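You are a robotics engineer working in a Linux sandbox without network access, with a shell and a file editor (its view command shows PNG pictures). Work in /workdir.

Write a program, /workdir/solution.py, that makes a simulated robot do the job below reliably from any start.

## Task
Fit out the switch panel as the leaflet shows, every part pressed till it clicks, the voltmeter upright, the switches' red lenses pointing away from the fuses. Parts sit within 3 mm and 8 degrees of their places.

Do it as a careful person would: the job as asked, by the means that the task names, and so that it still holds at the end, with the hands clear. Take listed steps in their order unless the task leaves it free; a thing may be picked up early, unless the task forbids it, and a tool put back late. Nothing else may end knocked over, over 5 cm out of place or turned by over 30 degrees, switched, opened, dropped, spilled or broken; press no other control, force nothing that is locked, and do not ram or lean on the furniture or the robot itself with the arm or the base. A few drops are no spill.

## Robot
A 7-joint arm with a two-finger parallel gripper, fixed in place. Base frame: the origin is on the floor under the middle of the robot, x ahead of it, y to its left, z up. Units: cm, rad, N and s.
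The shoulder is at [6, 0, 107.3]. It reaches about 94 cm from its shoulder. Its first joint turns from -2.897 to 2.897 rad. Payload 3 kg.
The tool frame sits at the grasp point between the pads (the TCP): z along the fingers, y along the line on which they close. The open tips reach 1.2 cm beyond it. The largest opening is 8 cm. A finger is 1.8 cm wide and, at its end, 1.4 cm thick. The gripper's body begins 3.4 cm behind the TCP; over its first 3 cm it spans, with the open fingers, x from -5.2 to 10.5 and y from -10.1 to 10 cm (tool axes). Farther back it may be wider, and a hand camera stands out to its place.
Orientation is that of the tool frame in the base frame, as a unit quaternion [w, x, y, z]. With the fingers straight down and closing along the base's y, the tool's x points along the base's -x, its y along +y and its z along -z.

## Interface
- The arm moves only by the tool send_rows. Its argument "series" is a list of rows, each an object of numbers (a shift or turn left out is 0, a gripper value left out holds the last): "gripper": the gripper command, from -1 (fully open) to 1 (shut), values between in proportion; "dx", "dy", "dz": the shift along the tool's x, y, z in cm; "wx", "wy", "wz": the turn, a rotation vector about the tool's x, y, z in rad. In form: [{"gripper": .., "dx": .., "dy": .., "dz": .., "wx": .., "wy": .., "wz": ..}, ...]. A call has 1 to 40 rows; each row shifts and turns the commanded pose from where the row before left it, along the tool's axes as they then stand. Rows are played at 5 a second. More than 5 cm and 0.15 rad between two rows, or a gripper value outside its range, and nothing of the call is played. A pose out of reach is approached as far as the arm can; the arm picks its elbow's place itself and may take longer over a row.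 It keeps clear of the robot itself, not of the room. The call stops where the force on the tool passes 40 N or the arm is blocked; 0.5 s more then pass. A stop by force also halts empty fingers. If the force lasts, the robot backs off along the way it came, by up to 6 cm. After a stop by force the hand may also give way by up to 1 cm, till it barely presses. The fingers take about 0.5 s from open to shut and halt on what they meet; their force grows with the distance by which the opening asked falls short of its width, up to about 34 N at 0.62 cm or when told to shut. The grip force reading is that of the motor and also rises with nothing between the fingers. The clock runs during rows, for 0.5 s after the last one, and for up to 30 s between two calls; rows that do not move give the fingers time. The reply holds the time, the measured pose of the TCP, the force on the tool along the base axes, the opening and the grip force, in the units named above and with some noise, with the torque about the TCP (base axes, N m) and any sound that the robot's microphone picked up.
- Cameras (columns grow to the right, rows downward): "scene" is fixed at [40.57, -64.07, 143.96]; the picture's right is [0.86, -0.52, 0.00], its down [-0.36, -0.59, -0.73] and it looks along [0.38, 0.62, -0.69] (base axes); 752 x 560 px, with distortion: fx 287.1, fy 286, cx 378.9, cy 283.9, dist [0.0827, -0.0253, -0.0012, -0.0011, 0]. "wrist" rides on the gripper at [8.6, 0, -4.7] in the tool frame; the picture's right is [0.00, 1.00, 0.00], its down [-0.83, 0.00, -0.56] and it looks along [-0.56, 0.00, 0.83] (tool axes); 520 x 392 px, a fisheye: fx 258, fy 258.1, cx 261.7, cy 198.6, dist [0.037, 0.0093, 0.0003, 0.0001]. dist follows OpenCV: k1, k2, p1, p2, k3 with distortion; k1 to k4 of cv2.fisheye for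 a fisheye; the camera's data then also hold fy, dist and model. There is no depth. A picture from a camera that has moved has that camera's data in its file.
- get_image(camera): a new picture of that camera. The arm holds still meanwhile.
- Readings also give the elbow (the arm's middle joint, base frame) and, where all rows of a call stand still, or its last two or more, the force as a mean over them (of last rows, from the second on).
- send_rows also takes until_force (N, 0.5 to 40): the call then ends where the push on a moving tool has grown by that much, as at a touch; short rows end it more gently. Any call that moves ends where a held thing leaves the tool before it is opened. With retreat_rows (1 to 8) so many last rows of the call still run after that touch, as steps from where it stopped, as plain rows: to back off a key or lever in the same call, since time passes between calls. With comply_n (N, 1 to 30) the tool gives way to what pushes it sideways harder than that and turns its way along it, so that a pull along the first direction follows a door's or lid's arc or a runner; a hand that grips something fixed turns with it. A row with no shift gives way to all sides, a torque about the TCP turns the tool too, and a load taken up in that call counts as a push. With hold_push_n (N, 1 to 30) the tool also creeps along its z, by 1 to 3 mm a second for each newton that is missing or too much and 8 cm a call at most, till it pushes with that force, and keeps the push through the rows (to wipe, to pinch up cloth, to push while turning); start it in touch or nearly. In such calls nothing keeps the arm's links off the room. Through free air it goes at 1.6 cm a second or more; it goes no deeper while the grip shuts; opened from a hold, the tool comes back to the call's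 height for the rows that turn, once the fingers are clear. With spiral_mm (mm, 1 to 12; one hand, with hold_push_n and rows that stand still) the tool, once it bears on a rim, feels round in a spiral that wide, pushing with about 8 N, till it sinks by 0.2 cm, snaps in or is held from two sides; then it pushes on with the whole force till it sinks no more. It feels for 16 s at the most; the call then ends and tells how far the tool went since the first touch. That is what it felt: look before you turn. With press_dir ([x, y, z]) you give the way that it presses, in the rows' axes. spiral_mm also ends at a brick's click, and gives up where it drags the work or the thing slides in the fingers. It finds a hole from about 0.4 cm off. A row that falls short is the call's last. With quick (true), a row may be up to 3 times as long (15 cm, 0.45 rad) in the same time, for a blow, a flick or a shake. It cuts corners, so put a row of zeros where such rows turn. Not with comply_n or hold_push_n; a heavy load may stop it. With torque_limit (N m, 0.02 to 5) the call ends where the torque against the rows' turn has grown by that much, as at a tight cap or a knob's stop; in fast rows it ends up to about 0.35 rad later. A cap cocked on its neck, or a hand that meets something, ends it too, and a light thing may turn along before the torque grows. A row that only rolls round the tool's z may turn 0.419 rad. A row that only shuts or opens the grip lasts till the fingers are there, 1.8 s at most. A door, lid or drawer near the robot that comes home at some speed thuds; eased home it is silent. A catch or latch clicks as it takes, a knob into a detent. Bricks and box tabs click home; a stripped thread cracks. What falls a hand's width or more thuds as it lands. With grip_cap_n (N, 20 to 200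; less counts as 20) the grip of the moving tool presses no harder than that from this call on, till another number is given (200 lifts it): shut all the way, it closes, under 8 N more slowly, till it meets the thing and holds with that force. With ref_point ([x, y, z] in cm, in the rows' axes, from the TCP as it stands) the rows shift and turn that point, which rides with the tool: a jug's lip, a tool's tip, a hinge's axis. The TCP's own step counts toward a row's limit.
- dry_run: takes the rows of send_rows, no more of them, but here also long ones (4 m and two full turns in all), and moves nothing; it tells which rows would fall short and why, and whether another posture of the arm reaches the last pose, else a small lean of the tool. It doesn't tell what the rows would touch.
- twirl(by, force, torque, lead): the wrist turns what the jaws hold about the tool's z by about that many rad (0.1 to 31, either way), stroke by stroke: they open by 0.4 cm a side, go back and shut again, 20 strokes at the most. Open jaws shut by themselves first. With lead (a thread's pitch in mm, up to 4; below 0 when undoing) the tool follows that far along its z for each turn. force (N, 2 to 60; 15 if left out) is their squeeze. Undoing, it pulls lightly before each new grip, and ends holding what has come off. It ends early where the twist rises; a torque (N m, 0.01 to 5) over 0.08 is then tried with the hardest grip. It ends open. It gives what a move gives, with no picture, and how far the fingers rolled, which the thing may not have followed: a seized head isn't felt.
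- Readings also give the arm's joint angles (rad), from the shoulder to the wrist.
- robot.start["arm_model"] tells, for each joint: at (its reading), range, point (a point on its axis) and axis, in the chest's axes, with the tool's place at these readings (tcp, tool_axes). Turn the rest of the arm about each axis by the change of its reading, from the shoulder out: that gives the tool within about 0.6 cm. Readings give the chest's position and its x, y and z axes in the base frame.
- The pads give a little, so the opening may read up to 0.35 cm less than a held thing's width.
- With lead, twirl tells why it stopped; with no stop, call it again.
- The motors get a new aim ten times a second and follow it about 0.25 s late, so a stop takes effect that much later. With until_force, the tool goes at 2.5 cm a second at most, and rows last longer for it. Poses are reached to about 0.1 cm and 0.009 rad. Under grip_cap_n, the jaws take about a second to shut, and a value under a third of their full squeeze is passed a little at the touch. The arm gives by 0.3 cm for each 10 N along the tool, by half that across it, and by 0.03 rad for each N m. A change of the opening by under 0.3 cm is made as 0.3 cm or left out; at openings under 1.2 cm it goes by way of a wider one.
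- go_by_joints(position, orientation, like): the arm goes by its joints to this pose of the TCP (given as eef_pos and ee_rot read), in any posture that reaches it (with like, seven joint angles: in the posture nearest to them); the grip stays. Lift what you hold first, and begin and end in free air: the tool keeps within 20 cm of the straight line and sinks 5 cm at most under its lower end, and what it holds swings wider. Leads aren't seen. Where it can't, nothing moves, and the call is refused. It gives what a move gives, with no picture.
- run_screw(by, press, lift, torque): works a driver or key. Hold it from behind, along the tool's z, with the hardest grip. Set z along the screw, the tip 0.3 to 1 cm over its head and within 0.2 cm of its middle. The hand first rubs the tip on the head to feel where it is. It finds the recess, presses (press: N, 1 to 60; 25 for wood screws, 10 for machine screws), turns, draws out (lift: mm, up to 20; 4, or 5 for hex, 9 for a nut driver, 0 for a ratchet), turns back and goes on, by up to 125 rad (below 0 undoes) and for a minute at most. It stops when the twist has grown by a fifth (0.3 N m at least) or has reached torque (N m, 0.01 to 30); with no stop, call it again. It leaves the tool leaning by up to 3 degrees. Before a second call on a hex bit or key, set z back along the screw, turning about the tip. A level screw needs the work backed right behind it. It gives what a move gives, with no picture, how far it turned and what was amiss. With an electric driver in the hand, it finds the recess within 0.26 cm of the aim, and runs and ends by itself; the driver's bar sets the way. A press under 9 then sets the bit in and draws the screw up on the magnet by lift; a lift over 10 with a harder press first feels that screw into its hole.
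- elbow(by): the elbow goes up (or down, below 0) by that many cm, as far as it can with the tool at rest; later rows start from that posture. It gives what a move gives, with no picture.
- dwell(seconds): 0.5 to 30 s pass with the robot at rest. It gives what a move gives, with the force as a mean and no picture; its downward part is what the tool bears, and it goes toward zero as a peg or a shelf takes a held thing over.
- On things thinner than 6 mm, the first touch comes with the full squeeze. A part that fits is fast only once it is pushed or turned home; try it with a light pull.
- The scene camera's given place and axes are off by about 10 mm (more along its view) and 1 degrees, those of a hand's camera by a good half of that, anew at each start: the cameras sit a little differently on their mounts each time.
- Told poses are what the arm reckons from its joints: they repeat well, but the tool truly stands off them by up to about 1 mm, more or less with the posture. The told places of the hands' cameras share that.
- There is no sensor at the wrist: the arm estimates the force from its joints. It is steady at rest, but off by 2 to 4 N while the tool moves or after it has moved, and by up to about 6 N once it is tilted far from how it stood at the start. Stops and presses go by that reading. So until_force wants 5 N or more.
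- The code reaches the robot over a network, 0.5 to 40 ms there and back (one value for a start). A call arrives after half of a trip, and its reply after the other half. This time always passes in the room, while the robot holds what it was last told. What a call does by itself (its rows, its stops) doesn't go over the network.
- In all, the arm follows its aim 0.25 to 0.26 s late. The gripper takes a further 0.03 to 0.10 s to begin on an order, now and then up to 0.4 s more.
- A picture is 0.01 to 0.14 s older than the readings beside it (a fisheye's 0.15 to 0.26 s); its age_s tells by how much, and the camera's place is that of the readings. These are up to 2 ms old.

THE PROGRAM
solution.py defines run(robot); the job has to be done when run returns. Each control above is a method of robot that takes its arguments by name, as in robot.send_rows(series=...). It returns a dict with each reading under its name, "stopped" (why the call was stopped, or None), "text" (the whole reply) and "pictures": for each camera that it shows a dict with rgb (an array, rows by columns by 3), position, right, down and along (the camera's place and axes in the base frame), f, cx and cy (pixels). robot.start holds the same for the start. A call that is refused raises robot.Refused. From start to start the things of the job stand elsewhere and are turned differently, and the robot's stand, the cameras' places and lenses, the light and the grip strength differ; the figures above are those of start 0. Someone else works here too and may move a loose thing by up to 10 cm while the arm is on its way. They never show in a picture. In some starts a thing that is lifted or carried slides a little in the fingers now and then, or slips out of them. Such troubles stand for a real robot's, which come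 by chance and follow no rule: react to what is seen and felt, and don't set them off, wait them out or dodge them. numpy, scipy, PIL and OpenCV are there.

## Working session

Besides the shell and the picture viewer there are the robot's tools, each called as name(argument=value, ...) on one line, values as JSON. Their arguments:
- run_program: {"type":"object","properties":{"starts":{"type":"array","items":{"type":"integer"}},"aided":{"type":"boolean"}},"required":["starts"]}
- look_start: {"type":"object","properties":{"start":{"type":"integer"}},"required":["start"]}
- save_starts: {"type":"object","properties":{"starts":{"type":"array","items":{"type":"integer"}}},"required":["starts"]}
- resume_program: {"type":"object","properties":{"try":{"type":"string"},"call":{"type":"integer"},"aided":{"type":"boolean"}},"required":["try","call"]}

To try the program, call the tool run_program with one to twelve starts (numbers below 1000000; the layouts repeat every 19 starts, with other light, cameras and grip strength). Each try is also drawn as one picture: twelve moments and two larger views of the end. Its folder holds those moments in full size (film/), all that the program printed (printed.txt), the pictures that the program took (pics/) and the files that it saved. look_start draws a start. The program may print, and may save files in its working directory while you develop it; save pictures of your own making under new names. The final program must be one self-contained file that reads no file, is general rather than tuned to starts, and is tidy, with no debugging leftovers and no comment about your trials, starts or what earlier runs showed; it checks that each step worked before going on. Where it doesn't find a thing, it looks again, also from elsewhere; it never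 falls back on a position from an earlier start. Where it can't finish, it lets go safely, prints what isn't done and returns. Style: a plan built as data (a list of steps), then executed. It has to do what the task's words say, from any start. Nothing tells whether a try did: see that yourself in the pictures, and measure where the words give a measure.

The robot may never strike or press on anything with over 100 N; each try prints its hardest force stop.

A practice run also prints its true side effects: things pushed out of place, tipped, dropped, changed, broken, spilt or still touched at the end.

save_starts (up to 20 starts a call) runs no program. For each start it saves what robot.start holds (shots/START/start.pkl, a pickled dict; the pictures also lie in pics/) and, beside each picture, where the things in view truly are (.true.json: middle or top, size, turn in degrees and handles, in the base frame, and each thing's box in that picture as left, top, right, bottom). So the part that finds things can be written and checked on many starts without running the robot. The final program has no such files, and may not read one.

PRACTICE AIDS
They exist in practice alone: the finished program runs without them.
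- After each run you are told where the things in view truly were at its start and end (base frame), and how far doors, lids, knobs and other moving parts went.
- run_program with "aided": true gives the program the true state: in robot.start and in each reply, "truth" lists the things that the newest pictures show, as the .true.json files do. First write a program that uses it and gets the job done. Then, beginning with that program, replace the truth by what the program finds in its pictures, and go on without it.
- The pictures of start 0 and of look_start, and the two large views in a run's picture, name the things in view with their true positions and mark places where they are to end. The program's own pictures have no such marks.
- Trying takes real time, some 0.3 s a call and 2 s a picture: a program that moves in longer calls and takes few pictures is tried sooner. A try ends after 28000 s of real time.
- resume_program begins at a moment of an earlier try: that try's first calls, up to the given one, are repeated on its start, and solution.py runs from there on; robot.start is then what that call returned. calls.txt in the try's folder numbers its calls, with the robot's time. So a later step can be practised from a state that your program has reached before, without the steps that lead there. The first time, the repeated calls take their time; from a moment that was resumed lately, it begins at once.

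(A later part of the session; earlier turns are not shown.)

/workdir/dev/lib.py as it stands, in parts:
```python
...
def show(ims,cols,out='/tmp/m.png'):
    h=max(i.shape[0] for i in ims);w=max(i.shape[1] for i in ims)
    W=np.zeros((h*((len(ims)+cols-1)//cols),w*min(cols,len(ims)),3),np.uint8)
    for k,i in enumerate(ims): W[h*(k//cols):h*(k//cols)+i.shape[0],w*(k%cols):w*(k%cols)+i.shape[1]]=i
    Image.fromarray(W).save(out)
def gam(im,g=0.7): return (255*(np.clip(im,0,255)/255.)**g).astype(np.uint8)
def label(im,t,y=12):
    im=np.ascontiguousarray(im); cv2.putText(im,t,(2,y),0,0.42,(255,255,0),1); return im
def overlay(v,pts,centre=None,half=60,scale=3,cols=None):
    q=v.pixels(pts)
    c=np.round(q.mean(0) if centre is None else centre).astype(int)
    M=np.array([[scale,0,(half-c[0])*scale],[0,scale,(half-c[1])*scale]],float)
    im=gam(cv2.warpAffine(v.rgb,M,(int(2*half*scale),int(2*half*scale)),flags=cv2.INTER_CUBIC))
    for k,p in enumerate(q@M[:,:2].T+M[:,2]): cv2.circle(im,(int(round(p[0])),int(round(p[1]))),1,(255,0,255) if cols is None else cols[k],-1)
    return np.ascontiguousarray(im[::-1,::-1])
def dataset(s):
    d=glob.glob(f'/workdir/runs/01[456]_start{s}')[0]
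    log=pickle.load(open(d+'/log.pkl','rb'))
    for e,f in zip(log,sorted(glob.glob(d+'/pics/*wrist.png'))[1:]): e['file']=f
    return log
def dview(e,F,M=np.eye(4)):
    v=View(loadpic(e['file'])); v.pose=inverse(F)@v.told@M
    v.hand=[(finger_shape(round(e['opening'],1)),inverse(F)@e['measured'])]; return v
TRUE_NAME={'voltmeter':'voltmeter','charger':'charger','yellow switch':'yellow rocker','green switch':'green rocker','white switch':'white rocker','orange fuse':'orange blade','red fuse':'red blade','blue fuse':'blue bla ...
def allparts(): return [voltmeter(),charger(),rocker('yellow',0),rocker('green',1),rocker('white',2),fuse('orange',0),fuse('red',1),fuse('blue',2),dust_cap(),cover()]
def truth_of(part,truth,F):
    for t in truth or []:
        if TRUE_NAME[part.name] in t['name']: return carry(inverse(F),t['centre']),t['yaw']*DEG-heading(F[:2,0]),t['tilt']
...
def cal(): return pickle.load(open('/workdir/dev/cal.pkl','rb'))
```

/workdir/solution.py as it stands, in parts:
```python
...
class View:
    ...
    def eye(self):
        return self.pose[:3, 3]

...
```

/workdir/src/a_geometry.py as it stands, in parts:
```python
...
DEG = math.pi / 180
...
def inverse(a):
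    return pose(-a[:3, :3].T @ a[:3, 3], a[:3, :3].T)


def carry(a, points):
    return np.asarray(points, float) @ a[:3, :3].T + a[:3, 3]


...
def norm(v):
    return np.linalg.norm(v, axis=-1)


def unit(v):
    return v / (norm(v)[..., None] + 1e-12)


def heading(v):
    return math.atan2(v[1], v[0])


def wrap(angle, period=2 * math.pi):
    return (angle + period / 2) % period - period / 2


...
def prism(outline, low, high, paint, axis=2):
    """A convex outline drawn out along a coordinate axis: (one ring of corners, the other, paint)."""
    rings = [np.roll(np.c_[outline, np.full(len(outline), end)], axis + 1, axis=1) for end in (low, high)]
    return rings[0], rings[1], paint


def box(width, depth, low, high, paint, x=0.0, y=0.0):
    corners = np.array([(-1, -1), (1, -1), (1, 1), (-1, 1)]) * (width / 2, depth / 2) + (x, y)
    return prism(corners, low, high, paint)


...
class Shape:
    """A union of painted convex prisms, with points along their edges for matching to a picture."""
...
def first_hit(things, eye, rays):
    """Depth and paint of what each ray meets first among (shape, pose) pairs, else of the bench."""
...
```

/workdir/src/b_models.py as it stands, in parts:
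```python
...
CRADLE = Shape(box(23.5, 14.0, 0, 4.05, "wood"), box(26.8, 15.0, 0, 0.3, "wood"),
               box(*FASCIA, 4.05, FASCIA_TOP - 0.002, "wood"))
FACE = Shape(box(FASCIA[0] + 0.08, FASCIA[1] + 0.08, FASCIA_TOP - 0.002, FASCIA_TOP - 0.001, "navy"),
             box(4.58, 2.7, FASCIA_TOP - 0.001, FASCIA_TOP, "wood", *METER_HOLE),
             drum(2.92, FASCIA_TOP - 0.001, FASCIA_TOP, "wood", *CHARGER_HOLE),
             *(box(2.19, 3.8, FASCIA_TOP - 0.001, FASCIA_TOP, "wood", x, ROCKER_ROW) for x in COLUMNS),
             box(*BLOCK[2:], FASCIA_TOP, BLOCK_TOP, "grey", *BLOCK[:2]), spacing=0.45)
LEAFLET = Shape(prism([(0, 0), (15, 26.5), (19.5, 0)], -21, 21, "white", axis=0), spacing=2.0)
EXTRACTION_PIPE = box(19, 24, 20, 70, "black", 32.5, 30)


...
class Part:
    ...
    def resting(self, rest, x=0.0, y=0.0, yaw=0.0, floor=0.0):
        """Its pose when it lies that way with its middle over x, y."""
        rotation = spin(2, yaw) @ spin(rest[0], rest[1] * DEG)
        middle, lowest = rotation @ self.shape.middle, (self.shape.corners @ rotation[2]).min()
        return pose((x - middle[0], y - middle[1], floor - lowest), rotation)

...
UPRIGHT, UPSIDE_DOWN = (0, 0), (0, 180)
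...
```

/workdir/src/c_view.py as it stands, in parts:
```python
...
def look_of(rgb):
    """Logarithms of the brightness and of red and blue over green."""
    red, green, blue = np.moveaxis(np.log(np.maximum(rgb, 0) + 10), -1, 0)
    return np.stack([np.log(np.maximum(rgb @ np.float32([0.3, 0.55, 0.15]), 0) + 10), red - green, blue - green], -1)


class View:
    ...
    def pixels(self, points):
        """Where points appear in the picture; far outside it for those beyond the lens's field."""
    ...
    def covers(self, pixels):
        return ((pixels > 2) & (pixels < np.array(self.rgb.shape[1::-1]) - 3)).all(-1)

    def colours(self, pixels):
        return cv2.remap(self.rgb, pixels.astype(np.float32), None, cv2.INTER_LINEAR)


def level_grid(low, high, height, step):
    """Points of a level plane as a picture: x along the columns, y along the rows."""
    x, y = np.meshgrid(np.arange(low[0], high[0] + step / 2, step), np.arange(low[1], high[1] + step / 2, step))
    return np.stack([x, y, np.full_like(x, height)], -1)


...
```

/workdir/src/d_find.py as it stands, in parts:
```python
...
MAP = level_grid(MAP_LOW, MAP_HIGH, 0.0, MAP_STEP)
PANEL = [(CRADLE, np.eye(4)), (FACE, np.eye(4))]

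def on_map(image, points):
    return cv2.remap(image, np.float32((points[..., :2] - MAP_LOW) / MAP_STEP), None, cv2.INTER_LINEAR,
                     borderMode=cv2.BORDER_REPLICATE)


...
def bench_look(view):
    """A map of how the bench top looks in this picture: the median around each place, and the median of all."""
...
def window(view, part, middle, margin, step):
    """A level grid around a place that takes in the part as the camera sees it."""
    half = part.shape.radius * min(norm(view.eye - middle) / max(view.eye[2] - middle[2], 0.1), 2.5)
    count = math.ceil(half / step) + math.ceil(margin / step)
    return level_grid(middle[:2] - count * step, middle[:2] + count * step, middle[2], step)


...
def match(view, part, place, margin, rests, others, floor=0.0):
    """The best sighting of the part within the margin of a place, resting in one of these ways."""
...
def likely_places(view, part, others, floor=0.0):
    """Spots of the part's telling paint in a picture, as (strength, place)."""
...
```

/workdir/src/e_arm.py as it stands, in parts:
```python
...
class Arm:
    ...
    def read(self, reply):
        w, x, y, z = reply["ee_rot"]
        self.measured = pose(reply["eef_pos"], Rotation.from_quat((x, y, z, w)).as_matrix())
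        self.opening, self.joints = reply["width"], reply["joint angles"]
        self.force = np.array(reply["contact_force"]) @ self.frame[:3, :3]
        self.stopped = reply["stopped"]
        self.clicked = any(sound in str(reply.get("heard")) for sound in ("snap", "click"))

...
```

```bash
cd /workdir; cat src/e_arm.py dev/lib.py dev/collect.py; cat /tmp/t.py
```

```text
# ---------------------------------------------------------------- the arm

SHOULDER = np.array([6.0, 0.0, 107.3])
UPPER_ARM, FOREARM, WRIST = np.array([(8.25, 0, 31.6), (-8.25, 0, 38.4), (-8.8, 0, 20.7)])
JOINT_LOW = np.array([-2.86, -1.72, -2.86, 0.55, -2.86, -0.57, -3.64])
JOINT_HIGH = np.array([2.86, 1.72, 2.86, 3.03, 2.86, 3.12, 2.07])
LINK_RADIUS = 7.0


class Setback(Exception):
    """Something didn't go as planned; a fresh look and another try may mend it."""


@dataclass
class Posture:
    joints: np.ndarray
    spare: float
    links: np.ndarray


def posture_for(tool):
    """The elbow-up posture that reaches a tool pose of the base frame with most to spare, or None."""
    roll = np.linspace(JOINT_LOW[6], JOINT_HIGH[6], 160)
    last = tool[:3, :3] @ spin(2, -roll)
    wrist = tool[:3, 3] - SHOULDER - last @ WRIST
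    upper, fore = norm(UPPER_ARM), norm(FOREARM)
    with np.errstate(invalid="ignore"):
        bend = np.arccos((norm(wrist) ** 2 - upper ** 2 - fore ** 2) / (2 * upper * fore))
        bend += math.asin(UPPER_ARM[0] / upper) - math.asin(FOREARM[0] / fore)
        from_elbow = UPPER_ARM @ spin(1, bend) + FOREARM
        from_hand = np.einsum("nji,nj->ni", last, wrist)
        pitch = np.arccos(from_elbow[:, 2] / norm(from_hand[:, ::2])) * [[1], [-1]]
        pitch = wrap(pitch - np.arctan2(from_hand[:, 0], from_hand[:, 2]) - 1.3) + 1.3
        from_wrist = np.einsum("snij,nj->sni", spin(1, pitch), from_hand)
        twist = wrap(np.arctan2(from_elbow[:, 1], from_elbow[:, 0]) - np.arctan2(from_wrist[..., 1], from_wrist[..., 0]))
        first = last @ spin(1, -pitch) @ spin(2, -twist) @ spin(1, -bend)
        way = np.where(first[..., 2, 0] < 0, 1, -1)
        joints = np.stack(np.broadcast_arrays(
            np.arctan2(way * first[..., 1, 2], way * first[..., 0, 2]), way * np.arccos(first[..., 2, 2]),
            np.arctan2(way * first[..., 2, 1], -way * first[..., 2, 0]), bend, twist, pitch, roll), -1)
        elbow = first @ UPPER_ARM
        out_of_line = unit(elbow - (elbow * unit(wrist)).sum(-1, keepdims=True) * unit(wrist))
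        sway = np.arccos((out_of_line * unit(Z - unit(wrist)[:, 2:] * unit(wrist))).sum(-1).clip(-1, 1))
        spare = np.minimum(joints - JOINT_LOW, JOINT_HIGH - joints).min(-1)
        merit = np.where((spare > 0) & (sway < 0.7), np.minimum(spare, 0.5) - 0.4 * sway - 0.03 * abs(twist), -9)
    best = np.unravel_index(merit.argmax(), merit.shape)
    if merit[best] == -9:
        return None
    links = SHOULDER + np.linspace(elbow[best], wrist[best[1]], 5)
    return Posture(joints[best], spare[best] - 0.4 * sway[best], links)


class Room:
    """What the hand has to keep clear of."""

    def __init__(self, solids):
        self.shape = Shape(*solids, spacing=0.7)
        self.points = np.r_[self.shape.points, self.shape.corners]

    def gap_to(self, shape, at):
        near = self.points[norm(self.points - carry(at, shape.middle)) < shape.radius + 2]
        gap = self.shape.gap(carry(at, np.r_[shape.points, shape.corners])).min()
        return min(gap, shape.gap(carry(inverse(at), near)).min()) if len(near) else gap

    def admits(self, tool, opening, margin):
        """Whether the fingers keep the margin from everything, and the hand's body a wider one."""
        fingers = finger_shape(round(opening, 1))
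        return (carry(tool, fingers.corners)[:, 2].min() > 0.08 and carry(tool, HAND_BODY.corners)[:, 2].min() > 0.3
                and self.gap_to(fingers, tool) > margin and self.gap_to(HAND_BODY, tool) > margin + 0.3)


class Arm:
    """The robot, moved and read in the bench frame."""

    def __init__(self, robot):
        self.robot = robot
        self.frame = np.eye(4)
        self.read(robot.start)

    def read(self, reply):
        w, x, y, z = reply["ee_rot"]
        self.measured = pose(reply["eef_pos"], Rotation.from_quat((x, y, z, w)).as_matrix())
        self.opening, self.joints = reply["width"], reply["joint angles"]
        self.force = np.array(reply["contact_force"]) @ self.frame[:3, :3]
        self.stopped = reply["stopped"]
        self.clicked = any(sound in str(reply.get("heard")) for sound in ("snap", "click"))

    @property
    def tool(self):
        return inverse(self.frame) @ self.measured

    def reaches(self, tool, room, spare=0.15):
        posture = posture_for(self.frame @ tool)
        if posture is None or posture.spare < spare:
            return False
        links = carry(inverse(self.frame), posture.links)
        return min(links[:, 2].min(), room.shape.gap(links).min()) > LINK_RADIUS

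    def follow(self, poses, pace=4.0, rest=0, **limits):
        """Go through the poses in straight lines; False where the robot stopped on the way."""
        rows, here = [], self.tool
        for there in poses:
            shift, turn = there[:3, 3] - here[:3, 3], turn_between(here, there)
            count = max(1, math.ceil(max(norm(shift) / pace, norm(turn) / 0.13)))
            for done in range(count):
                axes = here[:3, :3] @ Rotation.from_rotvec(turn * done / count).as_matrix()
                rows.append(dict(zip(("dx", "dy", "dz", "wx", "wy", "wz"), (np.r_[shift @ axes, turn] / count).tolist())))
            here = there
        rows += [{"dz": 0.0}] * rest
        for first in range(0, len(rows), 40):
            self.read(self.robot.send_rows(series=rows[first:first + 40], **limits))
            if self.stopped:
                return False
        return True

    def shift(self, by, **how):
        return self.follow([shifted(self.tool, by)], **how)

    def error(self, goal):
        """The distance to a pose, a turn counting as at 6 cm from the tool's centre."""
        return max(norm(goal[:3, 3] - self.tool[:3, 3]), 6 * norm(turn_between(self.tool, goal)))

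    def settle(self, goal, within):
        for _ in range(4):
            if self.error(goal) < within or not self.follow([goal]):
                break
        if self.error(goal) > within + 0.3:
            raise Setback("the arm fell short of its goal")

    def crossing(self, goal, height):
        """Poses at one height from over the tool to over the goal, turning the way that the wrist allows."""
        here, posture = self.tool, posture_for(self.frame @ goal)
        (yaw, lean), (goal_yaw, goal_lean) = yaw_and_lean(here), yaw_and_lean(goal)
        bearings = [heading((self.frame @ end)[:3, 3] - SHOULDER) for end in (here, goal)]
        likely = wrap(bearings[1] - bearings[0]) - (posture.joints[6] - self.joints[6] if posture else 0)
        turn = likely + wrap(goal_yaw - yaw - likely)
        start, change = np.r_[here[:2, 3], yaw, lean], np.r_[goal[:2, 3] - here[:2, 3], turn, goal_lean - lean]
        count = max(1, math.ceil(max(norm(change[:2]) / 3.9, norm(change[2:]) / 0.125)))
        return [pose((x, y, height), tool_axes(*angles)) for x, y, *angles in np.linspace(start, start + change, count + 1)]

    def travel(self, goal, room, load=None, within=0.3):
        """Up, across and down to a pose, no higher than the hand and its load (shape, pose in the hand) need."""
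        lowest = max(self.tool[2, 3], goal[2, 3])
        for height in lowest + np.array([0, 1.5, 3, 4.5, 6, 8, 10, 13, 17]):
            path = self.crossing(goal, height)
            if all(room.admits(tool, self.opening, 1.2) and carry(tool, HAND_BODY.corners)[:, 2].min() > 2
                   and (load is None or room.gap_to(load[0], tool @ load[1]) > 0.7
                        and carry(tool @ load[1], load[0].corners)[:, 2].min() > 0.7) for tool in path):
                break
        else:
            raise Setback("no free way for the hand")
        if not self.follow(path):
            raise Setback(f"the arm was stopped on its way: {self.stopped}")
        if self.error(path[-1]) > 1.5:
            self.change_posture(shifted(path[-1], 6 * Z))
        if height > goal[2, 3] and not self.follow([path[-1], goal]):
            raise Setback(f"the arm was stopped on its way down: {self.stopped}")
        self.settle(goal, within)

    def change_posture(self, goal):
        self.shift(6 * Z)
        target = self.frame @ goal
        posture = posture_for(target)
        x, y, z, w = Rotation.from_matrix(target[:3, :3]).as_quat().tolist()
        try:
            self.read(self.robot.go_by_joints(position=target[:3, 3].tolist(), orientation=[w, x, y, z],
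                                              like=posture.joints.tolist() if posture else self.joints))
        except self.robot.Refused as refusal:
            raise Setback(f"the arm found no posture: {refusal}") from None

    def set_fingers(self, opening):
        self.read(self.robot.send_rows(series=[{"gripper": float(np.clip(1 - opening / 4, -1, 1))}] * 3))

    def picture(self, camera="wrist"):
        self.follow([], rest=2)
        return View(self.robot.get_image(camera=camera)["pictures"][camera])
import glob,json,pickle,time,os,sys
from PIL import Image
for _f in sorted(glob.glob('/workdir/src/[a-z]_*.py')): exec(compile(open(_f).read(),_f,'exec'))
np.set_printoptions(precision=3,suppress=True,linewidth=170)
def loadpic(f):
    d=json.load(open(f[:-4]+'.json')); d['rgb']=np.array(Image.open(f).convert('RGB')); return d
def show(ims,cols,out='/tmp/m.png'):
    h=max(i.shape[0] for i in ims);w=max(i.shape[1] for i in ims)
    W=np.zeros((h*((len(ims)+cols-1)//cols),w*min(cols,len(ims)),3),np.uint8)
    for k,i in enumerate(ims): W[h*(k//cols):h*(k//cols)+i.shape[0],w*(k%cols):w*(k%cols)+i.shape[1]]=i
    Image.fromarray(W).save(out)
def gam(im,g=0.7): return (255*(np.clip(im,0,255)/255.)**g).astype(np.uint8)
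def label(im,t,y=12):
    im=np.ascontiguousarray(im); cv2.putText(im,t,(2,y),0,0.42,(255,255,0),1); return im
def overlay(v,pts,centre=None,half=60,scale=3,cols=None):
    q=v.pixels(pts)
    c=np.round(q.mean(0) if centre is None else centre).astype(int)
    M=np.array([[scale,0,(half-c[0])*scale],[0,scale,(half-c[1])*scale]],float)
    im=gam(cv2.warpAffine(v.rgb,M,(int(2*half*scale),int(2*half*scale)),flags=cv2.INTER_CUBIC))
    for k,p in enumerate(q@M[:,:2].T+M[:,2]): cv2.circle(im,(int(round(p[0])),int(round(p[1]))),1,(255,0,255) if cols is None else cols[k],-1)
    return np.ascontiguousarray(im[::-1,::-1])
def dataset(s):
    d=glob.glob(f'/workdir/runs/01[456]_start{s}')[0]
    log=pickle.load(open(d+'/log.pkl','rb'))
    for e,f in zip(log,sorted(glob.glob(d+'/pics/*wrist.png'))[1:]): e['file']=f
    return log
def dview(e,F,M=np.eye(4)):
    v=View(loadpic(e['file'])); v.pose=inverse(F)@v.told@M
    v.hand=[(finger_shape(round(e['opening'],1)),inverse(F)@e['measured'])]; return v
TRUE_NAME={'voltmeter':'voltmeter','charger':'charger','yellow switch':'yellow rocker','green switch':'green rocker','white switch':'white rocker','orange fuse':'orange blade','red fuse':'red blade','blue fuse':'blue blade','dust cap':'dust cap','fuse cover':'fuse cover'}
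def allparts(): return [voltmeter(),charger(),rocker('yellow',0),rocker('green',1),rocker('white',2),fuse('orange',0),fuse('red',1),fuse('blue',2),dust_cap(),cover()]
def truth_of(part,truth,F):
    for t in truth or []:
        if TRUE_NAME[part.name] in t['name']: return carry(inverse(F),t['centre']),t['yaw']*DEG-heading(F[:2,0]),t['tilt']
PANEL=[(CRADLE,np.eye(4)),(FACE,np.eye(4))]
def cal(): return pickle.load(open('/workdir/dev/cal.pkl','rb'))


def run(robot):
    import pickle
    arm = Arm(robot)
    start = {c: View(p) for c, p in robot.start["pictures"].items()}
    mount = inverse(arm.measured) @ start["wrist"].told
    score, arm.frame = find_panel(start["scene"], (-30, -95), (100, 95), BENCH_HEIGHT, 0.7, np.arange(0, 360, 6) * DEG)
    room = Room(CRADLE.solids + LEAFLETS.solids + (box(140, 40, 0, 4, 'x'),))
    log, truth = [], {}
    def snap(tag):
        arm.follow([], rest=2)
        o = robot.get_image(camera="wrist")
        truth.update({t["name"]: t for t in o.get("truth", [])})
        log.append(dict(tag=tag, measured=arm.measured, opening=arm.opening, truth=o.get("truth"), joints=arm.joints))
        pickle.dump(log, open("log.pkl", "wb"))
        return View(o["pictures"]["wrist"])
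    def look(tag, target, distance, yaws, elevations):
        for e in elevations:
            for yaw in yaws:
                axes = tool_axes(yaw * DEG, (55.8 - e) * DEG)
                tool = pose(np.array(target) - axes @ (mount[:3, 3] + distance * mount[:3, 2]), axes)
                if room.admits(tool, 8, 1.5) and arm.reaches(tool, room):
                    try:
                        arm.travel(tool, room)
                    except Setback as s:
                        print(tag, s)
                    return snap(tag)
        print(tag, "no view")
    v = look("over", (0, 0, 4.3), 28, (90,), (75, 65, 55))
    v.pose = inverse(arm.frame) @ v.told
    s2, better = find_panel(v, (-22, -20), (22, 20), 0, 0.25, np.arange(-12, 13, 2) * DEG)
    arm.frame = arm.frame @ better
    log[-1]["frame"] = arm.frame
    for yaw, e, d in ((90, 45, 19), (0, 62, 20), (90, 90, 19), (180, 62, 20)):
        look("cal", (0, 0, 4.3), d, (yaw, yaw + 15, yaw - 15), (e, e - 10, e - 20))
    for x, y in ((-21, 10), (-21, -11), (0, -11), (21, -11), (21, 10), (0, 11)):
        look("survey", (x, y, 0), 28, (90, 70, 110), (75, 65, 55, 45))
    look("leaflet", (0, 26, 13), 30, (90,), (35, 45))
    for name in ("voltmeter", "charger", "yellow rocker", "green rocker", "white rocker", "orange blade", "red blade", "blue blade", "dust cap", "fuse cover"):
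        t = [t for n, t in truth.items() if name in n]
        if not t:
            print(name, "unseen")
            continue
        p = carry(inverse(arm.frame), t[0]["centre"])
        yaw = wrap((t[0]["yaw"] * DEG - heading(arm.frame[:2, 0])) + (math.pi / 2 if "cover" not in name and "rocker" not in name else 0), math.pi) / DEG
        yaw = yaw + 180 if yaw < 0 else yaw
        look(name, p, 16, (yaw, 90, 60, 120), (56, 66, 46, 36) if "rocker" not in name else (85, 70, 56, 46))
    print("scores %.2f %.2f" % (score, s2), arm.robot is robot and len(log))
exec(open('/workdir/dev/lib.py').read())
C=cal()
def one(s):
    L=dataset(s);F,M=C[s];views=[dview(e,F,M) for e in L[5:11]];t0=time.time()
    lf=find_leaflet(views);tl=[t for e in L for t in e['truth'] if t['name']=='leaflet'][0]
    c=carry(inverse(F),tl['centre']);out='%d leaflet %s %.0f'%(s,(carry(lf,(0,9.65,13.3))-c)[:2].round(1),wrap(heading(lf[:2,0])+heading(F[:2,0])-tl['yaw']*DEG)/DEG)
    others=PANEL+[(LEAFLET,lf)]
    for p in allparts():
        r=search(views,p,others,lambda q:abs(q[0])<40 and -22<q[1]<34,p.rests[:p.usual])
        T=[t for e in L[5:11] for t in [truth_of(p,e['truth'],F)] if t]
        if not r: out+='\n   %s NOT FOUND %s'%(p.name,T[-1][0] if T else None); continue
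        b=r[0];mid=carry(b.pose,p.shape.middle);err=min(norm(mid[:2]-t[0][:2]) for t in T) if T else -1
        false=[x for x in r if norm(carry(x.pose,p.shape.middle)-mid)>2]
        if err>0.3 or err<0 or b.merit<1.4 or (false and false[0].merit>b.merit-0.35): out+='\n   %s err %.2f at %s col %.2f edge %.2f exp %.2f'%(p.name,err,mid.round(1),b.colour,b.edges,b.exposed)+''.join(' | false %s col %.2f edge %.2f'%(carry(x.pose,p.shape.middle).round(1),x.colour,x.edges) for x in false[:1])
        others.append((p.shape,b.pose))
    return out+'  [%.0fs]'%(time.time()-t0)
import multiprocessing as mp
cv2.setNumThreads(1)
with mp.Pool(2) as P:
    for o in P.imap(one,range(19)): print(o)
```

View /workdir/start0/pics/000_scene.png

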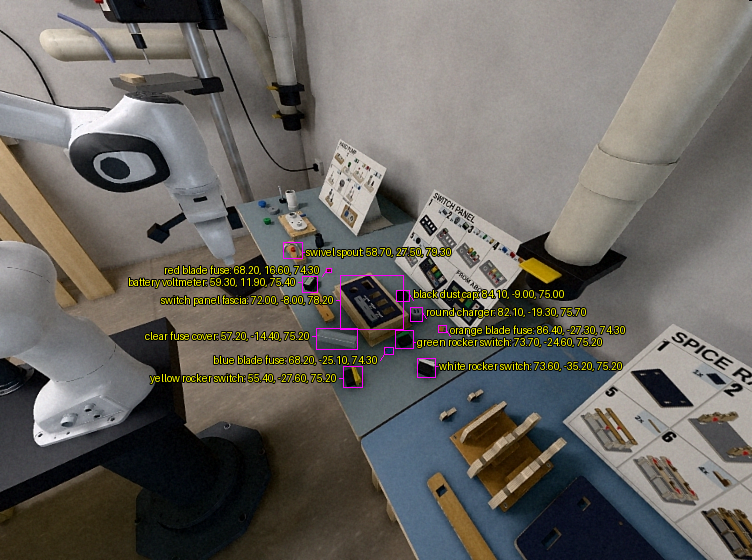

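```bash
cd /workdir; cat > /tmp/o.py <<'E'
exec(open('/workdir/dev/lib.py').read())
C=cal()
def ortho(s,step=0.2):
    L=dataset(s);F,M=C[s];views=[dview(e,F,M) for e in L[5:11]]
    g=level_grid((-46,-26),(46,34),0.8,step)
    best=np.full(g.shape[:2],-1.);im=np.zeros(g.shape,np.float32)
    for v in views:
        px=v.pixels(g); ok=v.covers(px)&np.isinf(first_hit(v.hand,v.eye,unit(g-v.eye))[0])
        w=ok*(v.eye[2]/norm(g-v.eye))
        m=w>best; im[m]=v.colours(px)[m]; best[m]=w[m]
    return label(gam(im[::-1]),str(s))
show([ortho(int(s)) for s in sys.argv[1:]],3)
E
python /tmp/o.py 0 1 2 3 4 5 6 7 8
```

```text
(no output)
```

View /tmp/m.png

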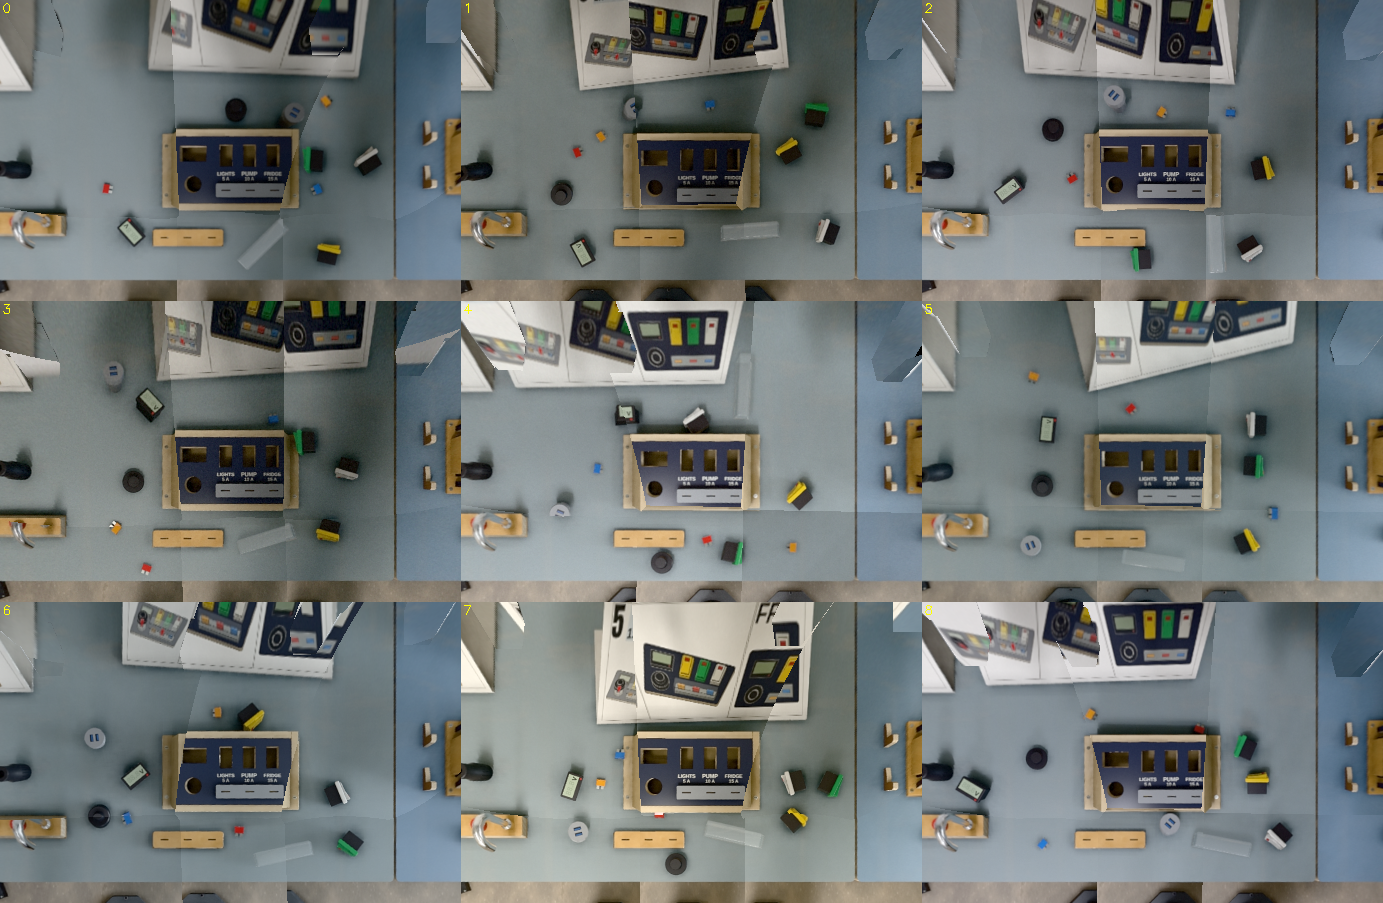

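```bash
cd /workdir; python /tmp/o.py 9 10 11 12 13 14 15 16 17 18; cp /tmp/o.py dev/ortho.py; cp /tmp/t.py dev/evalsearch.py
```

```text
(no output)
```

View /tmp/m.png

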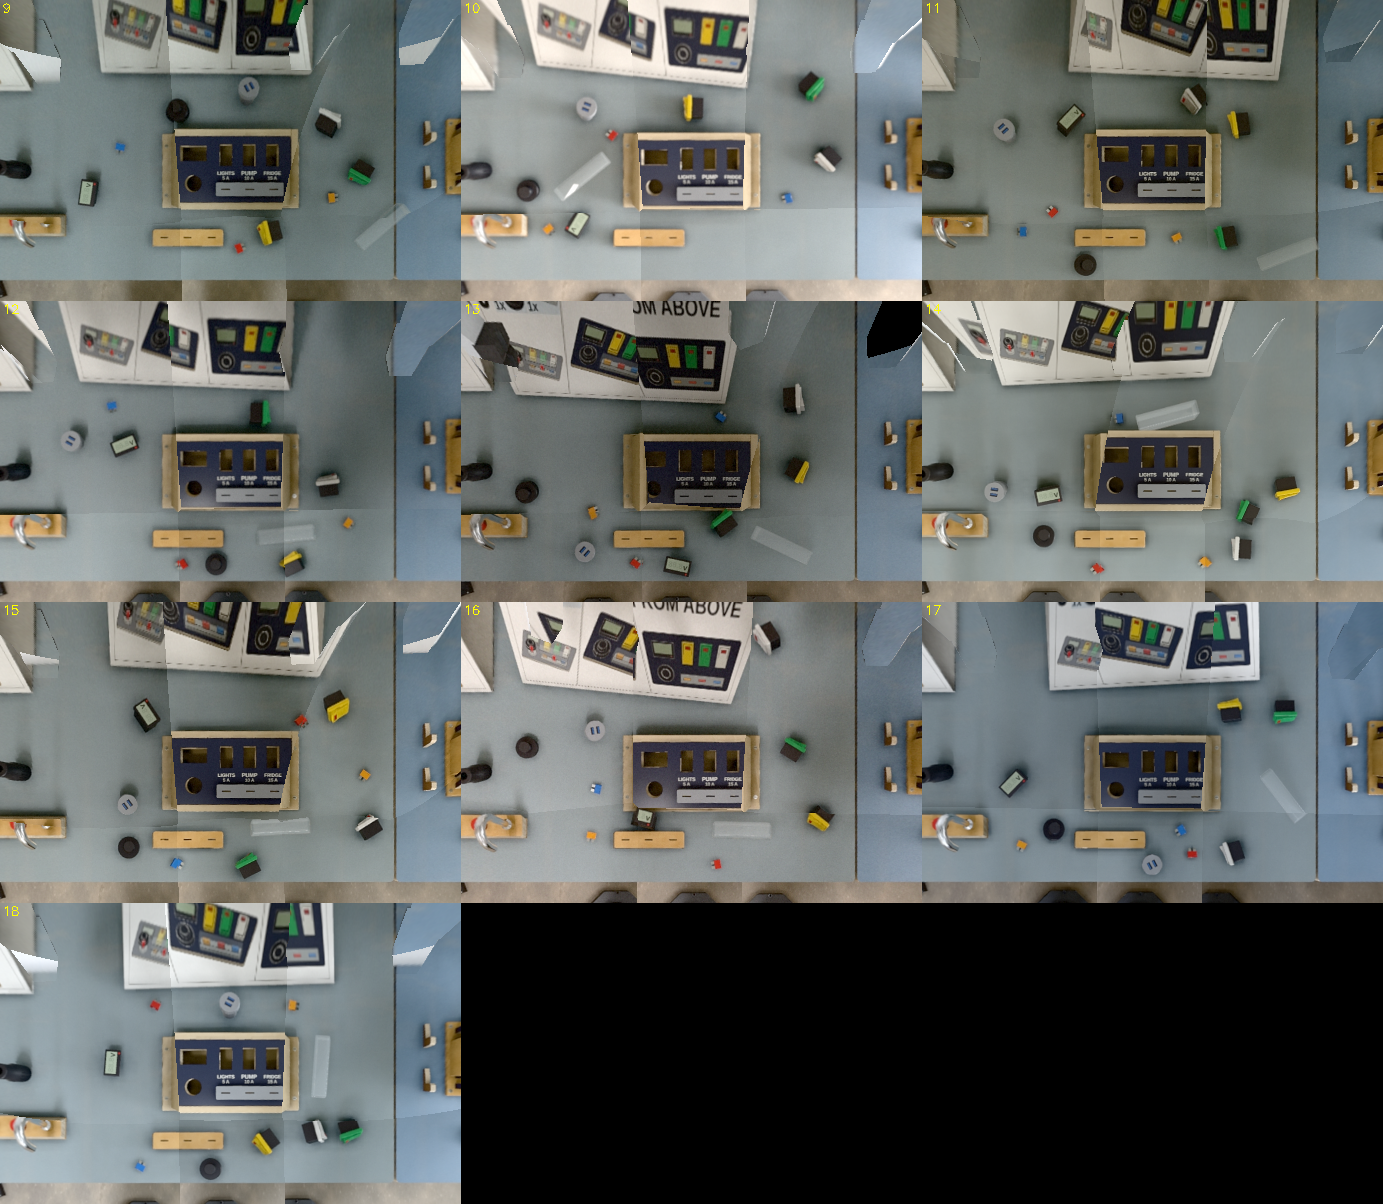

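```bash
cd /workdir; cat > /tmp/n.py <<'E'
exec(open('/workdir/dev/lib.py').read())
C=cal(); D={}
for s in range(19):
    L=dataset(s);F,M=C[s];seen={}
    for e in L:
        for t in e['truth'] or []: seen[t['name']]=t
    for n,t in seen.items():
        if any(k in n for k in TRUE_NAME.values()): continue
        D.setdefault(n,[]).append(np.r_[carry(inverse(F),t['centre']),t['size'],wrap(t['yaw']*DEG-heading(F[:2,0]))/DEG])
for n,v in D.items():
    v=np.array(v); print(n,len(v),v.mean(0).round(1),'sd',v.std(0)[[0,1,6]].round(1))
print(L[5]['truth'][0])
E
python /tmp/n.py; cat dev/e9.py dev/e10.py | head -60; sed -n 1,95p dev/base.py | grep -n "def \|until" 
```

```text
switch panel fascia 19 [-0.   0.   4.2 21.  11.5  1.7 -0. ] sd [0.1 0.1 0. ]
leaflet 19 [-3.8 27.8 13.3 42.  19.3 26.5  0.2] sd [6.6 2.4 4.7]
swivel spout 19 [-35.5 -13.3   5.3   1.9   6.1   9.6  -0. ] sd [0.1 0.1 0. ]
walnut wedge 19 [39.5  6.3  1.1  4.6  0.9  2.2 90. ] sd [0.1 3.3 0. ]
red inlet valve 19 [-41.  -11.    2.    2.5   2.5   2.3  -0. ] sd [0.1 0.1 0. ]
black riser 19 [-42.    0.    2.6   3.4   3.4   5.2  -0. ] sd [0.1 0.1 0. ]
yellow outlet valve 19 [-46.  -11.    2.    1.6   1.6   2.3  -0. ] sd [0.1 0.1 0. ]
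black divider 19 [45.5  3.   3.6 12.2  0.9  6.  90. ] sd [0.1 0.1 0. ]
birch side panel 19 [52.4  3.   5.5 19.   1.2  9.8 90. ] sd [2.4 0.1 0. ]
oak guard rail 3 [ 59.9 -12.5   0.4  25.4   3.4   0.9  -0. ] sd [0. 0. 0.]
{'name': 'battery voltmeter', 'centre': [37.7, 59.6, 75.4], 'size': [4.9, 3.0, 2.8], 'yaw': 41.0, 'tilt': 0, 'foot_top_z': [74.0, 76.8]}
def run(robot):
    a=Arm(robot)
    R=tool(0,r(37)); g=np.array([67.42,-6.17,81.25])
    fine(a,g,R); truth(a,'red blade')
    for i in range(9):
        log('d',shift(a,[0,0,-0.12],0.12,still=2))
        if i%2==0: truth(a,'red blade')
        if a.o['contact_force'][2]>15: break
    shift(a,[0,0,0.04*a.o['contact_force'][2]]); log('e',a.o)
    a.grip(3.0);  truth(a,'red blade'); shift(a,[0,0,2],1); truth(a,'red blade')
    R=tool(0); g=np.array([68.6,-6.2,83]); a.grip(0)
    via(a,g,R,84); fine(a,g,R);truth(a,'red blade')
    log('touch',shift(a,[0,0,-2.5],0.1,until_force=5)); truth(a,'red blade')
    push(a,6); truth(a,'red blade'); shift(a,[0,0,4],1); truth(a,'red blade')
def run(robot):
    a=Arm(robot)
    def grip(lo):
        log('grip',a.grip(0)); assert a.o['width']>lo
    a.grip(4.5)
    R=tool(r(10)); g=np.array([80.2,16.9,76.55]); via(a,g+4*UP,R,86); truth(a,'cap'); fine(a,g,R); grip(1); truth(a,'cap')
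    R=tool(0); g=np.array([69.5,3.4,82.3]); via(a,g,R,86); fine(a,g,R); truth(a,'cap')
    log('touch',shift(a,[0,0,-2],0.1,until_force=5)); truth(a,'cap')
    push(a,7); truth(a,'cap'); shift(a,[0,0,0.05*a.o['contact_force'][2]]); a.grip(4.5); shift(a,[0,0,4],1); truth(a,'cap')
    R=tool(r(3)); g=np.array([57.5,-16,76.3]); via(a,g+6*UP,R,86); truth(a,'cover');  via(a,g+6*UP-[4,-5,0],tool(r(-60)),84); truth(a,'cover'); via(a,g+2*UP,R,84); fine(a,g,R); grip(1); truth(a,'cover')
    R=tool(r(90)); g=np.array([68.6,-6.2,83.2]); via(a,g,R,86); fine(a,g,R); truth(a,'cover')
    log('touch',shift(a,[0,0,-3],0.1,until_force=5)); truth(a,'cover')
    push(a,7); truth(a,'cover'); shift(a,[0,0,0.05*a.o['contact_force'][2]]); a.grip(4.0); shift(a,[0,0,6],1); truth(a,'cover')
    via(a,*cam_pose([72,-3,78],18,0,r(60)),90); truth(a,'cover')
6:def quat_R(q): return Rot.from_quat([q[1],q[2],q[3],q[0]]).as_matrix()
7:def R_quat(R):
9:def Rz(a): return Rot.from_rotvec([0,0,a]).as_matrix()
10:def Ry(a): return Rot.from_rotvec([0,a,0]).as_matrix()
11:def Rx(a): return Rot.from_rotvec([a,0,0]).as_matrix()
13:def tool(yaw,pitch=0.):
17:    def __init__(s,robot):
19:    def take(s,o):
21:    def rows(s,poses,step=4.5,turn=0.14):
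34:    def move(s,p,R=None,step=4.5,**kw):
40:    def grip(s,w,**kw):
42:    def pic(s,c='wrist'):
45:def cam_pose(target,dist,yaw,elev):
50:def goj(a,p,R,q=None):
60:def log(tag,o,*names):
65:def shift(a,d,step=1.,still=0,**kw):
68:def go(a,p,R):
70:def hop(a,p,R,z=90):
72:def look(a,tag,*names):
74:def fine(a,p,R,n=4,say=False):
81:def push(a,n,d=0.25,dirn=(0,0,-1),lim=34):
85:def hd(a): return np.array([math.cos(r(a)),math.sin(r(a)),0.])
87:def truth(a,name):
92:def via(a,p,R,z,R2=None):
```

```bash
cd /workdir; cat > /tmp/o2.py <<'E'
exec(open('/workdir/dev/lib.py').read())
C=cal()
ims=[]
for s,k in ((1,6),(1,5),(6,8),(6,9)):
    L=dataset(s);F,M=C[s];v=dview(L[k],F,M)
    sh=Shape(box(20,8,0,3,'wood',-43.5,-11),box(2.6,7,0,10.2,'wood',-35.5,-13.3),box(14,18,0,6,'wood',-47,2),
      box(6,15,0,2.5,'wood',41.5,3),box(20,21,0,10.5,'wood',53,3),box(14,3.1,0,1.2,'wood',-8.6,-13.5),EXTRACTION_PIPE,
      prism([(12,0),(27,26.5),(32,0)],-82,-39,'white',axis=0),spacing=0.7)
    im=gam(cv2.resize(v.rgb,None,fx=1.4,fy=1.4))
    for p in v.pixels(sh.points)*1.4: cv2.circle(im,(int(p[0]),int(p[1])),1,(255,0,255),-1)
    ims.append(im)
show(ims,2)
E
python /tmp/o2.py
```

```text
(no output)
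```

View /tmp/m.png

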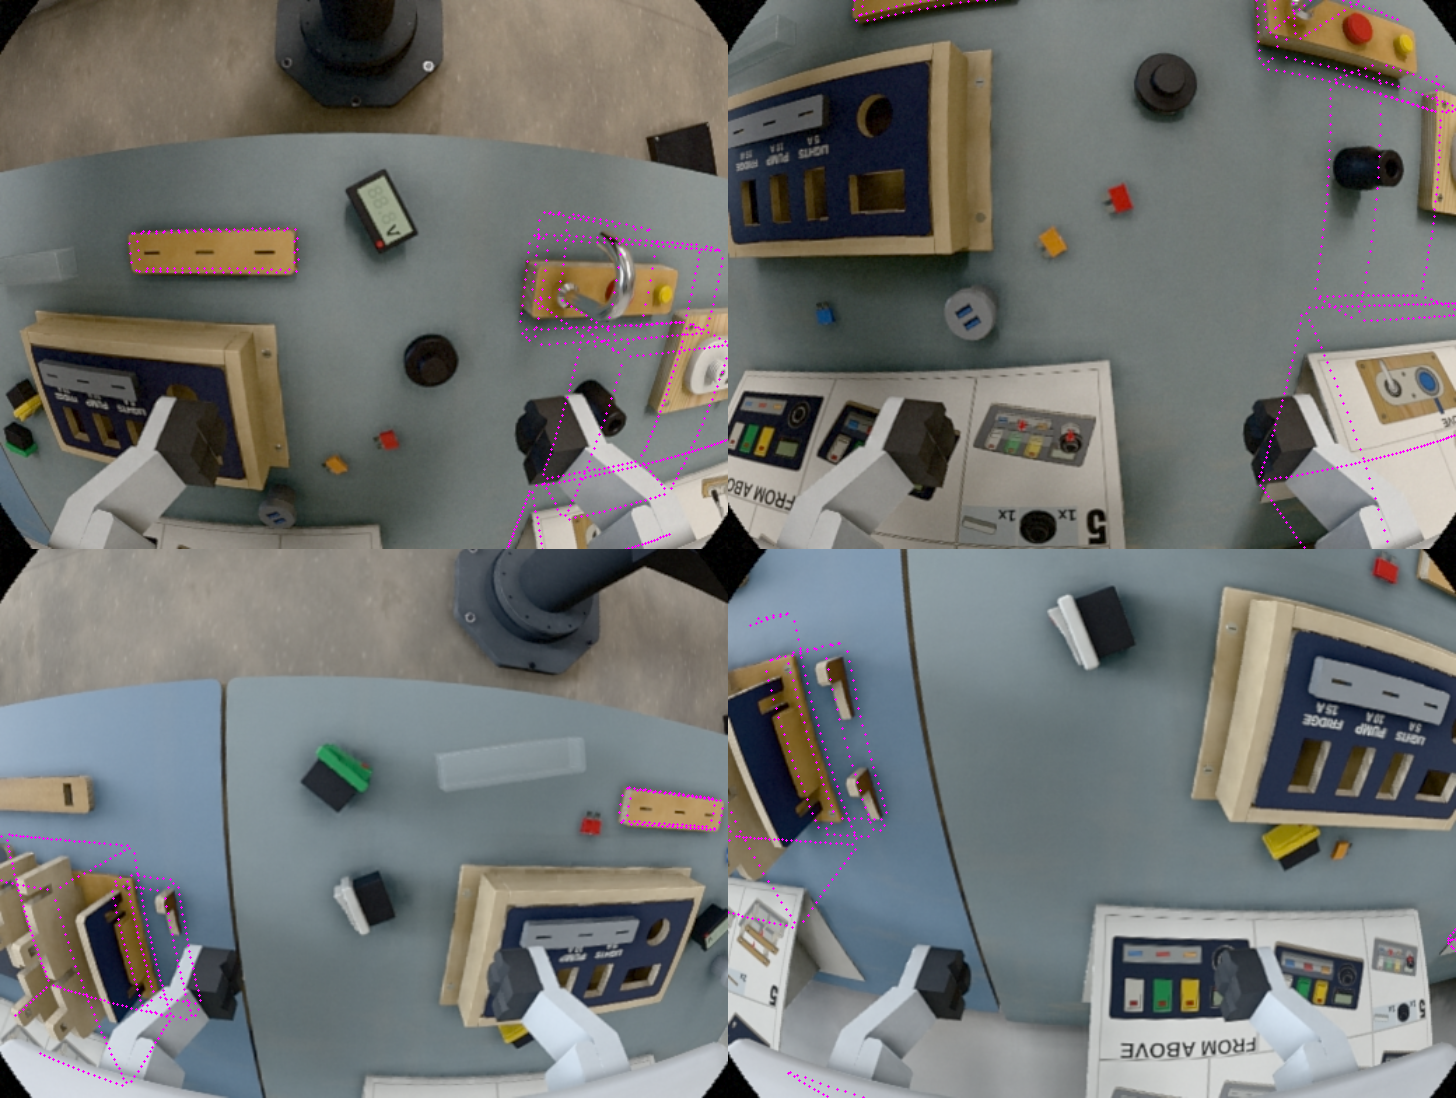

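```bash
cd /workdir; python - <<'E'
s=open('src/b_models.py').read()
s=s.replace('''EXTRACTION_PIPE = box(19, 24, 20, 70, "black", 32.5, 30)
''','''RACK = Shape(box(14.0, 3.1, 0, 1.2, "wood", -8.6, -13.5))

# Space that the hand keeps out of: the neighbouring work places, the extraction pipe and the wall.
KEEP_OUT = (box(20, 7, 0, 3, "hand", -43.5, -11), box(2.6, 7, 0, 10.2, "hand", -35.5, -13.3),
            box(20, 18, 0, 6, "hand", -50, 2), prism([(12, 0), (27, 26.5), (32, 0)], -82, -39, "hand", axis=0),
            box(6, 15, 0, 2.5, "hand", 41.5, 3), box(20, 21, 0, 10.5, "hand", 53, 3), box(20, 24, 0, 27, "hand", 62, 27),
            box(19, 24, 20, 70, "hand", 32.5, 30), box(80, 2, 0, 40, "hand", 0, 41))
''')
open('src/b_models.py','w').write(s)
s=open('src/d_find.py').read()
s=s.replace("PANEL = [(CRADLE, np.eye(4)), (FACE, np.eye(4))]","PANEL = [(shape, np.eye(4)) for shape in (CRADLE, FACE, RACK)]")
open('src/d_find.py','w').write(s)
s=open('dev/lib.py').read()
s=s.replace("PANEL=[(CRADLE,np.eye(4)),(FACE,np.eye(4))]\n","")
open('dev/lib.py','w').write(s)
E
cat > /tmp/d.py <<'E'
exec(open('/workdir/dev/lib.py').read())
C=cal(); ims=[]
for name,ss in (('charger',(5,8,12,13,18,0)),('fuse cover',(5,8,7,12,14,0))):
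  for s in ss:
    L=dataset(s);F,M=C[s];views=[dview(e,F,M) for e in L[5:11]]
    p=[p for p in allparts() if p.name==name][0]
    T=[t for e in L[5:11] for t in [truth_of(p,e['truth'],F)] if t][-1]
    v=min([v for v in views if v.covers(v.pixels(T[0]))],key=lambda v:norm(v.eye-T[0]))
    sp=sorted([(st,pl) for vv in views for st,pl in likely_places(vv,p,PANEL) if abs(pl[0])<38 and -22<pl[1]<15],key=lambda x:-x[0])
    rank=[(i,round(float(st),2)) for i,(st,pl) in enumerate(sp) if norm((pl-T[0])[:2])<p.shape.radius][:3]
    m=match(v,p,T[0],2.5,p.rests[:1],PANEL)
    at=p.resting(UPRIGHT,*T[0][:2],T[1])
    g=window(v,p,carry(at,p.shape.middle),0,0.1); d,pa=first_hit([(p.shape,at)],v.eye,unit(g-v.eye))
    look=look_of(v.colours(v.pixels(g)))-on_map(bench_look(v)[0],g)
    print(name,s,rank,'err %.2f col %.2f edge %.2f sup %.1f'%(norm((carry(m.pose,p.shape.middle)-T[0])[:2]),m.colour,m.edges,m.support),[np.median(look[pa==k],0).round(2) for k in np.unique(p.shape.paints)])
    ims.append(label(overlay(v,carry(m.pose,p.shape.corners),half=70,scale=1.7),str(s)))
show(ims,6)
E
python /tmp/d.py
```

```text
charger 5 [(13, 0.39), (18, 0.36)] err 0.11 col 0.40 edge 1.00 sup 7.1 [array([0.09, 0.08, 0.  ], dtype=float32), array([-0.5 , -0.06,  0.2 ], dtype=float32)]
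charger 8 [(4, 0.4), (6, 0.37), (8, 0.36)] err 0.07 col 0.49 edge 0.94 sup 8.6 [array([ 0.12,  0.08, -0.  ], dtype=float32), array([-0.49, -0.15,  0.3 ], dtype=float32)]
charger 12 [(8, 0.41), (17, 0.35), (18, 0.33)] err 0.17 col 0.43 edge 0.69 sup 5.1 [array([0.08, 0.06, 0.01], dtype=float32), array([-0.48,  0.01,  0.14], dtype=float32)]
charger 13 [(10, 0.36), (11, 0.35), (20, 0.29)] err 0.14 col 0.47 edge 1.00 sup 8.3 [array([0.14, 0.08, 0.01], dtype=float32), array([-0.53, -0.13,  0.33], dtype=float32)]
charger 18 [(8, 0.4), (9, 0.38), (11, 0.36)] err 0.13 col 0.41 edge 0.75 sup 10.2 [array([ 0.25,  0.09, -0.01], dtype=float32), array([-0.28, -0.  ,  0.17], dtype=float32)]
charger 0 [(1, 0.5), (2, 0.5), (20, 0.36)] err 0.24 col 0.78 edge 0.82 sup 9.4 [array([ 0.05,  0.16, -0.  ], dtype=float32), array([-0.13,  0.03,  0.23], dtype=float32)]
fuse cover 5 [(6, 0.25), (24, 0.14), (30, 0.13)] err 0.42 col -0.10 edge 0.37 sup -3.5 [array([ 0.06,  0.01, -0.  ], dtype=float32)]
fuse cover 8 [(18, 0.12)] err 0.09 col -0.21 edge 0.61 sup -8.0 [array([ 0.02,  0.02, -0.01], dtype=float32)]
fuse cover 7 [(0, 0.48), (1, 0.42), (2, 0.39)] err 0.13 col 0.39 edge 0.71 sup 16.4 [array([ 0.12,  0.02, -0.  ], dtype=float32)]
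fuse cover 12 [(0, 0.47), (3, 0.41), (9, 0.3)] err 0.25 col 0.20 edge 0.50 sup 8.3 [array([0.11, 0.01, 0.  ], dtype=float32)]
fuse cover 14 [(2, 0.42), (4, 0.36), (5, 0.35)] err 0.12 col 0.31 edge 1.00 sup 13.9 [array([0.29, 0.02, 0.01], dtype=float32)]
fuse cover 0 [(0, 0.5), (1, 0.49), (2, 0.47)] err 0.08 col 0.65 edge 1.00 sup 23.5 [array([0.24, 0.04, 0.  ], dtype=float32)]
```

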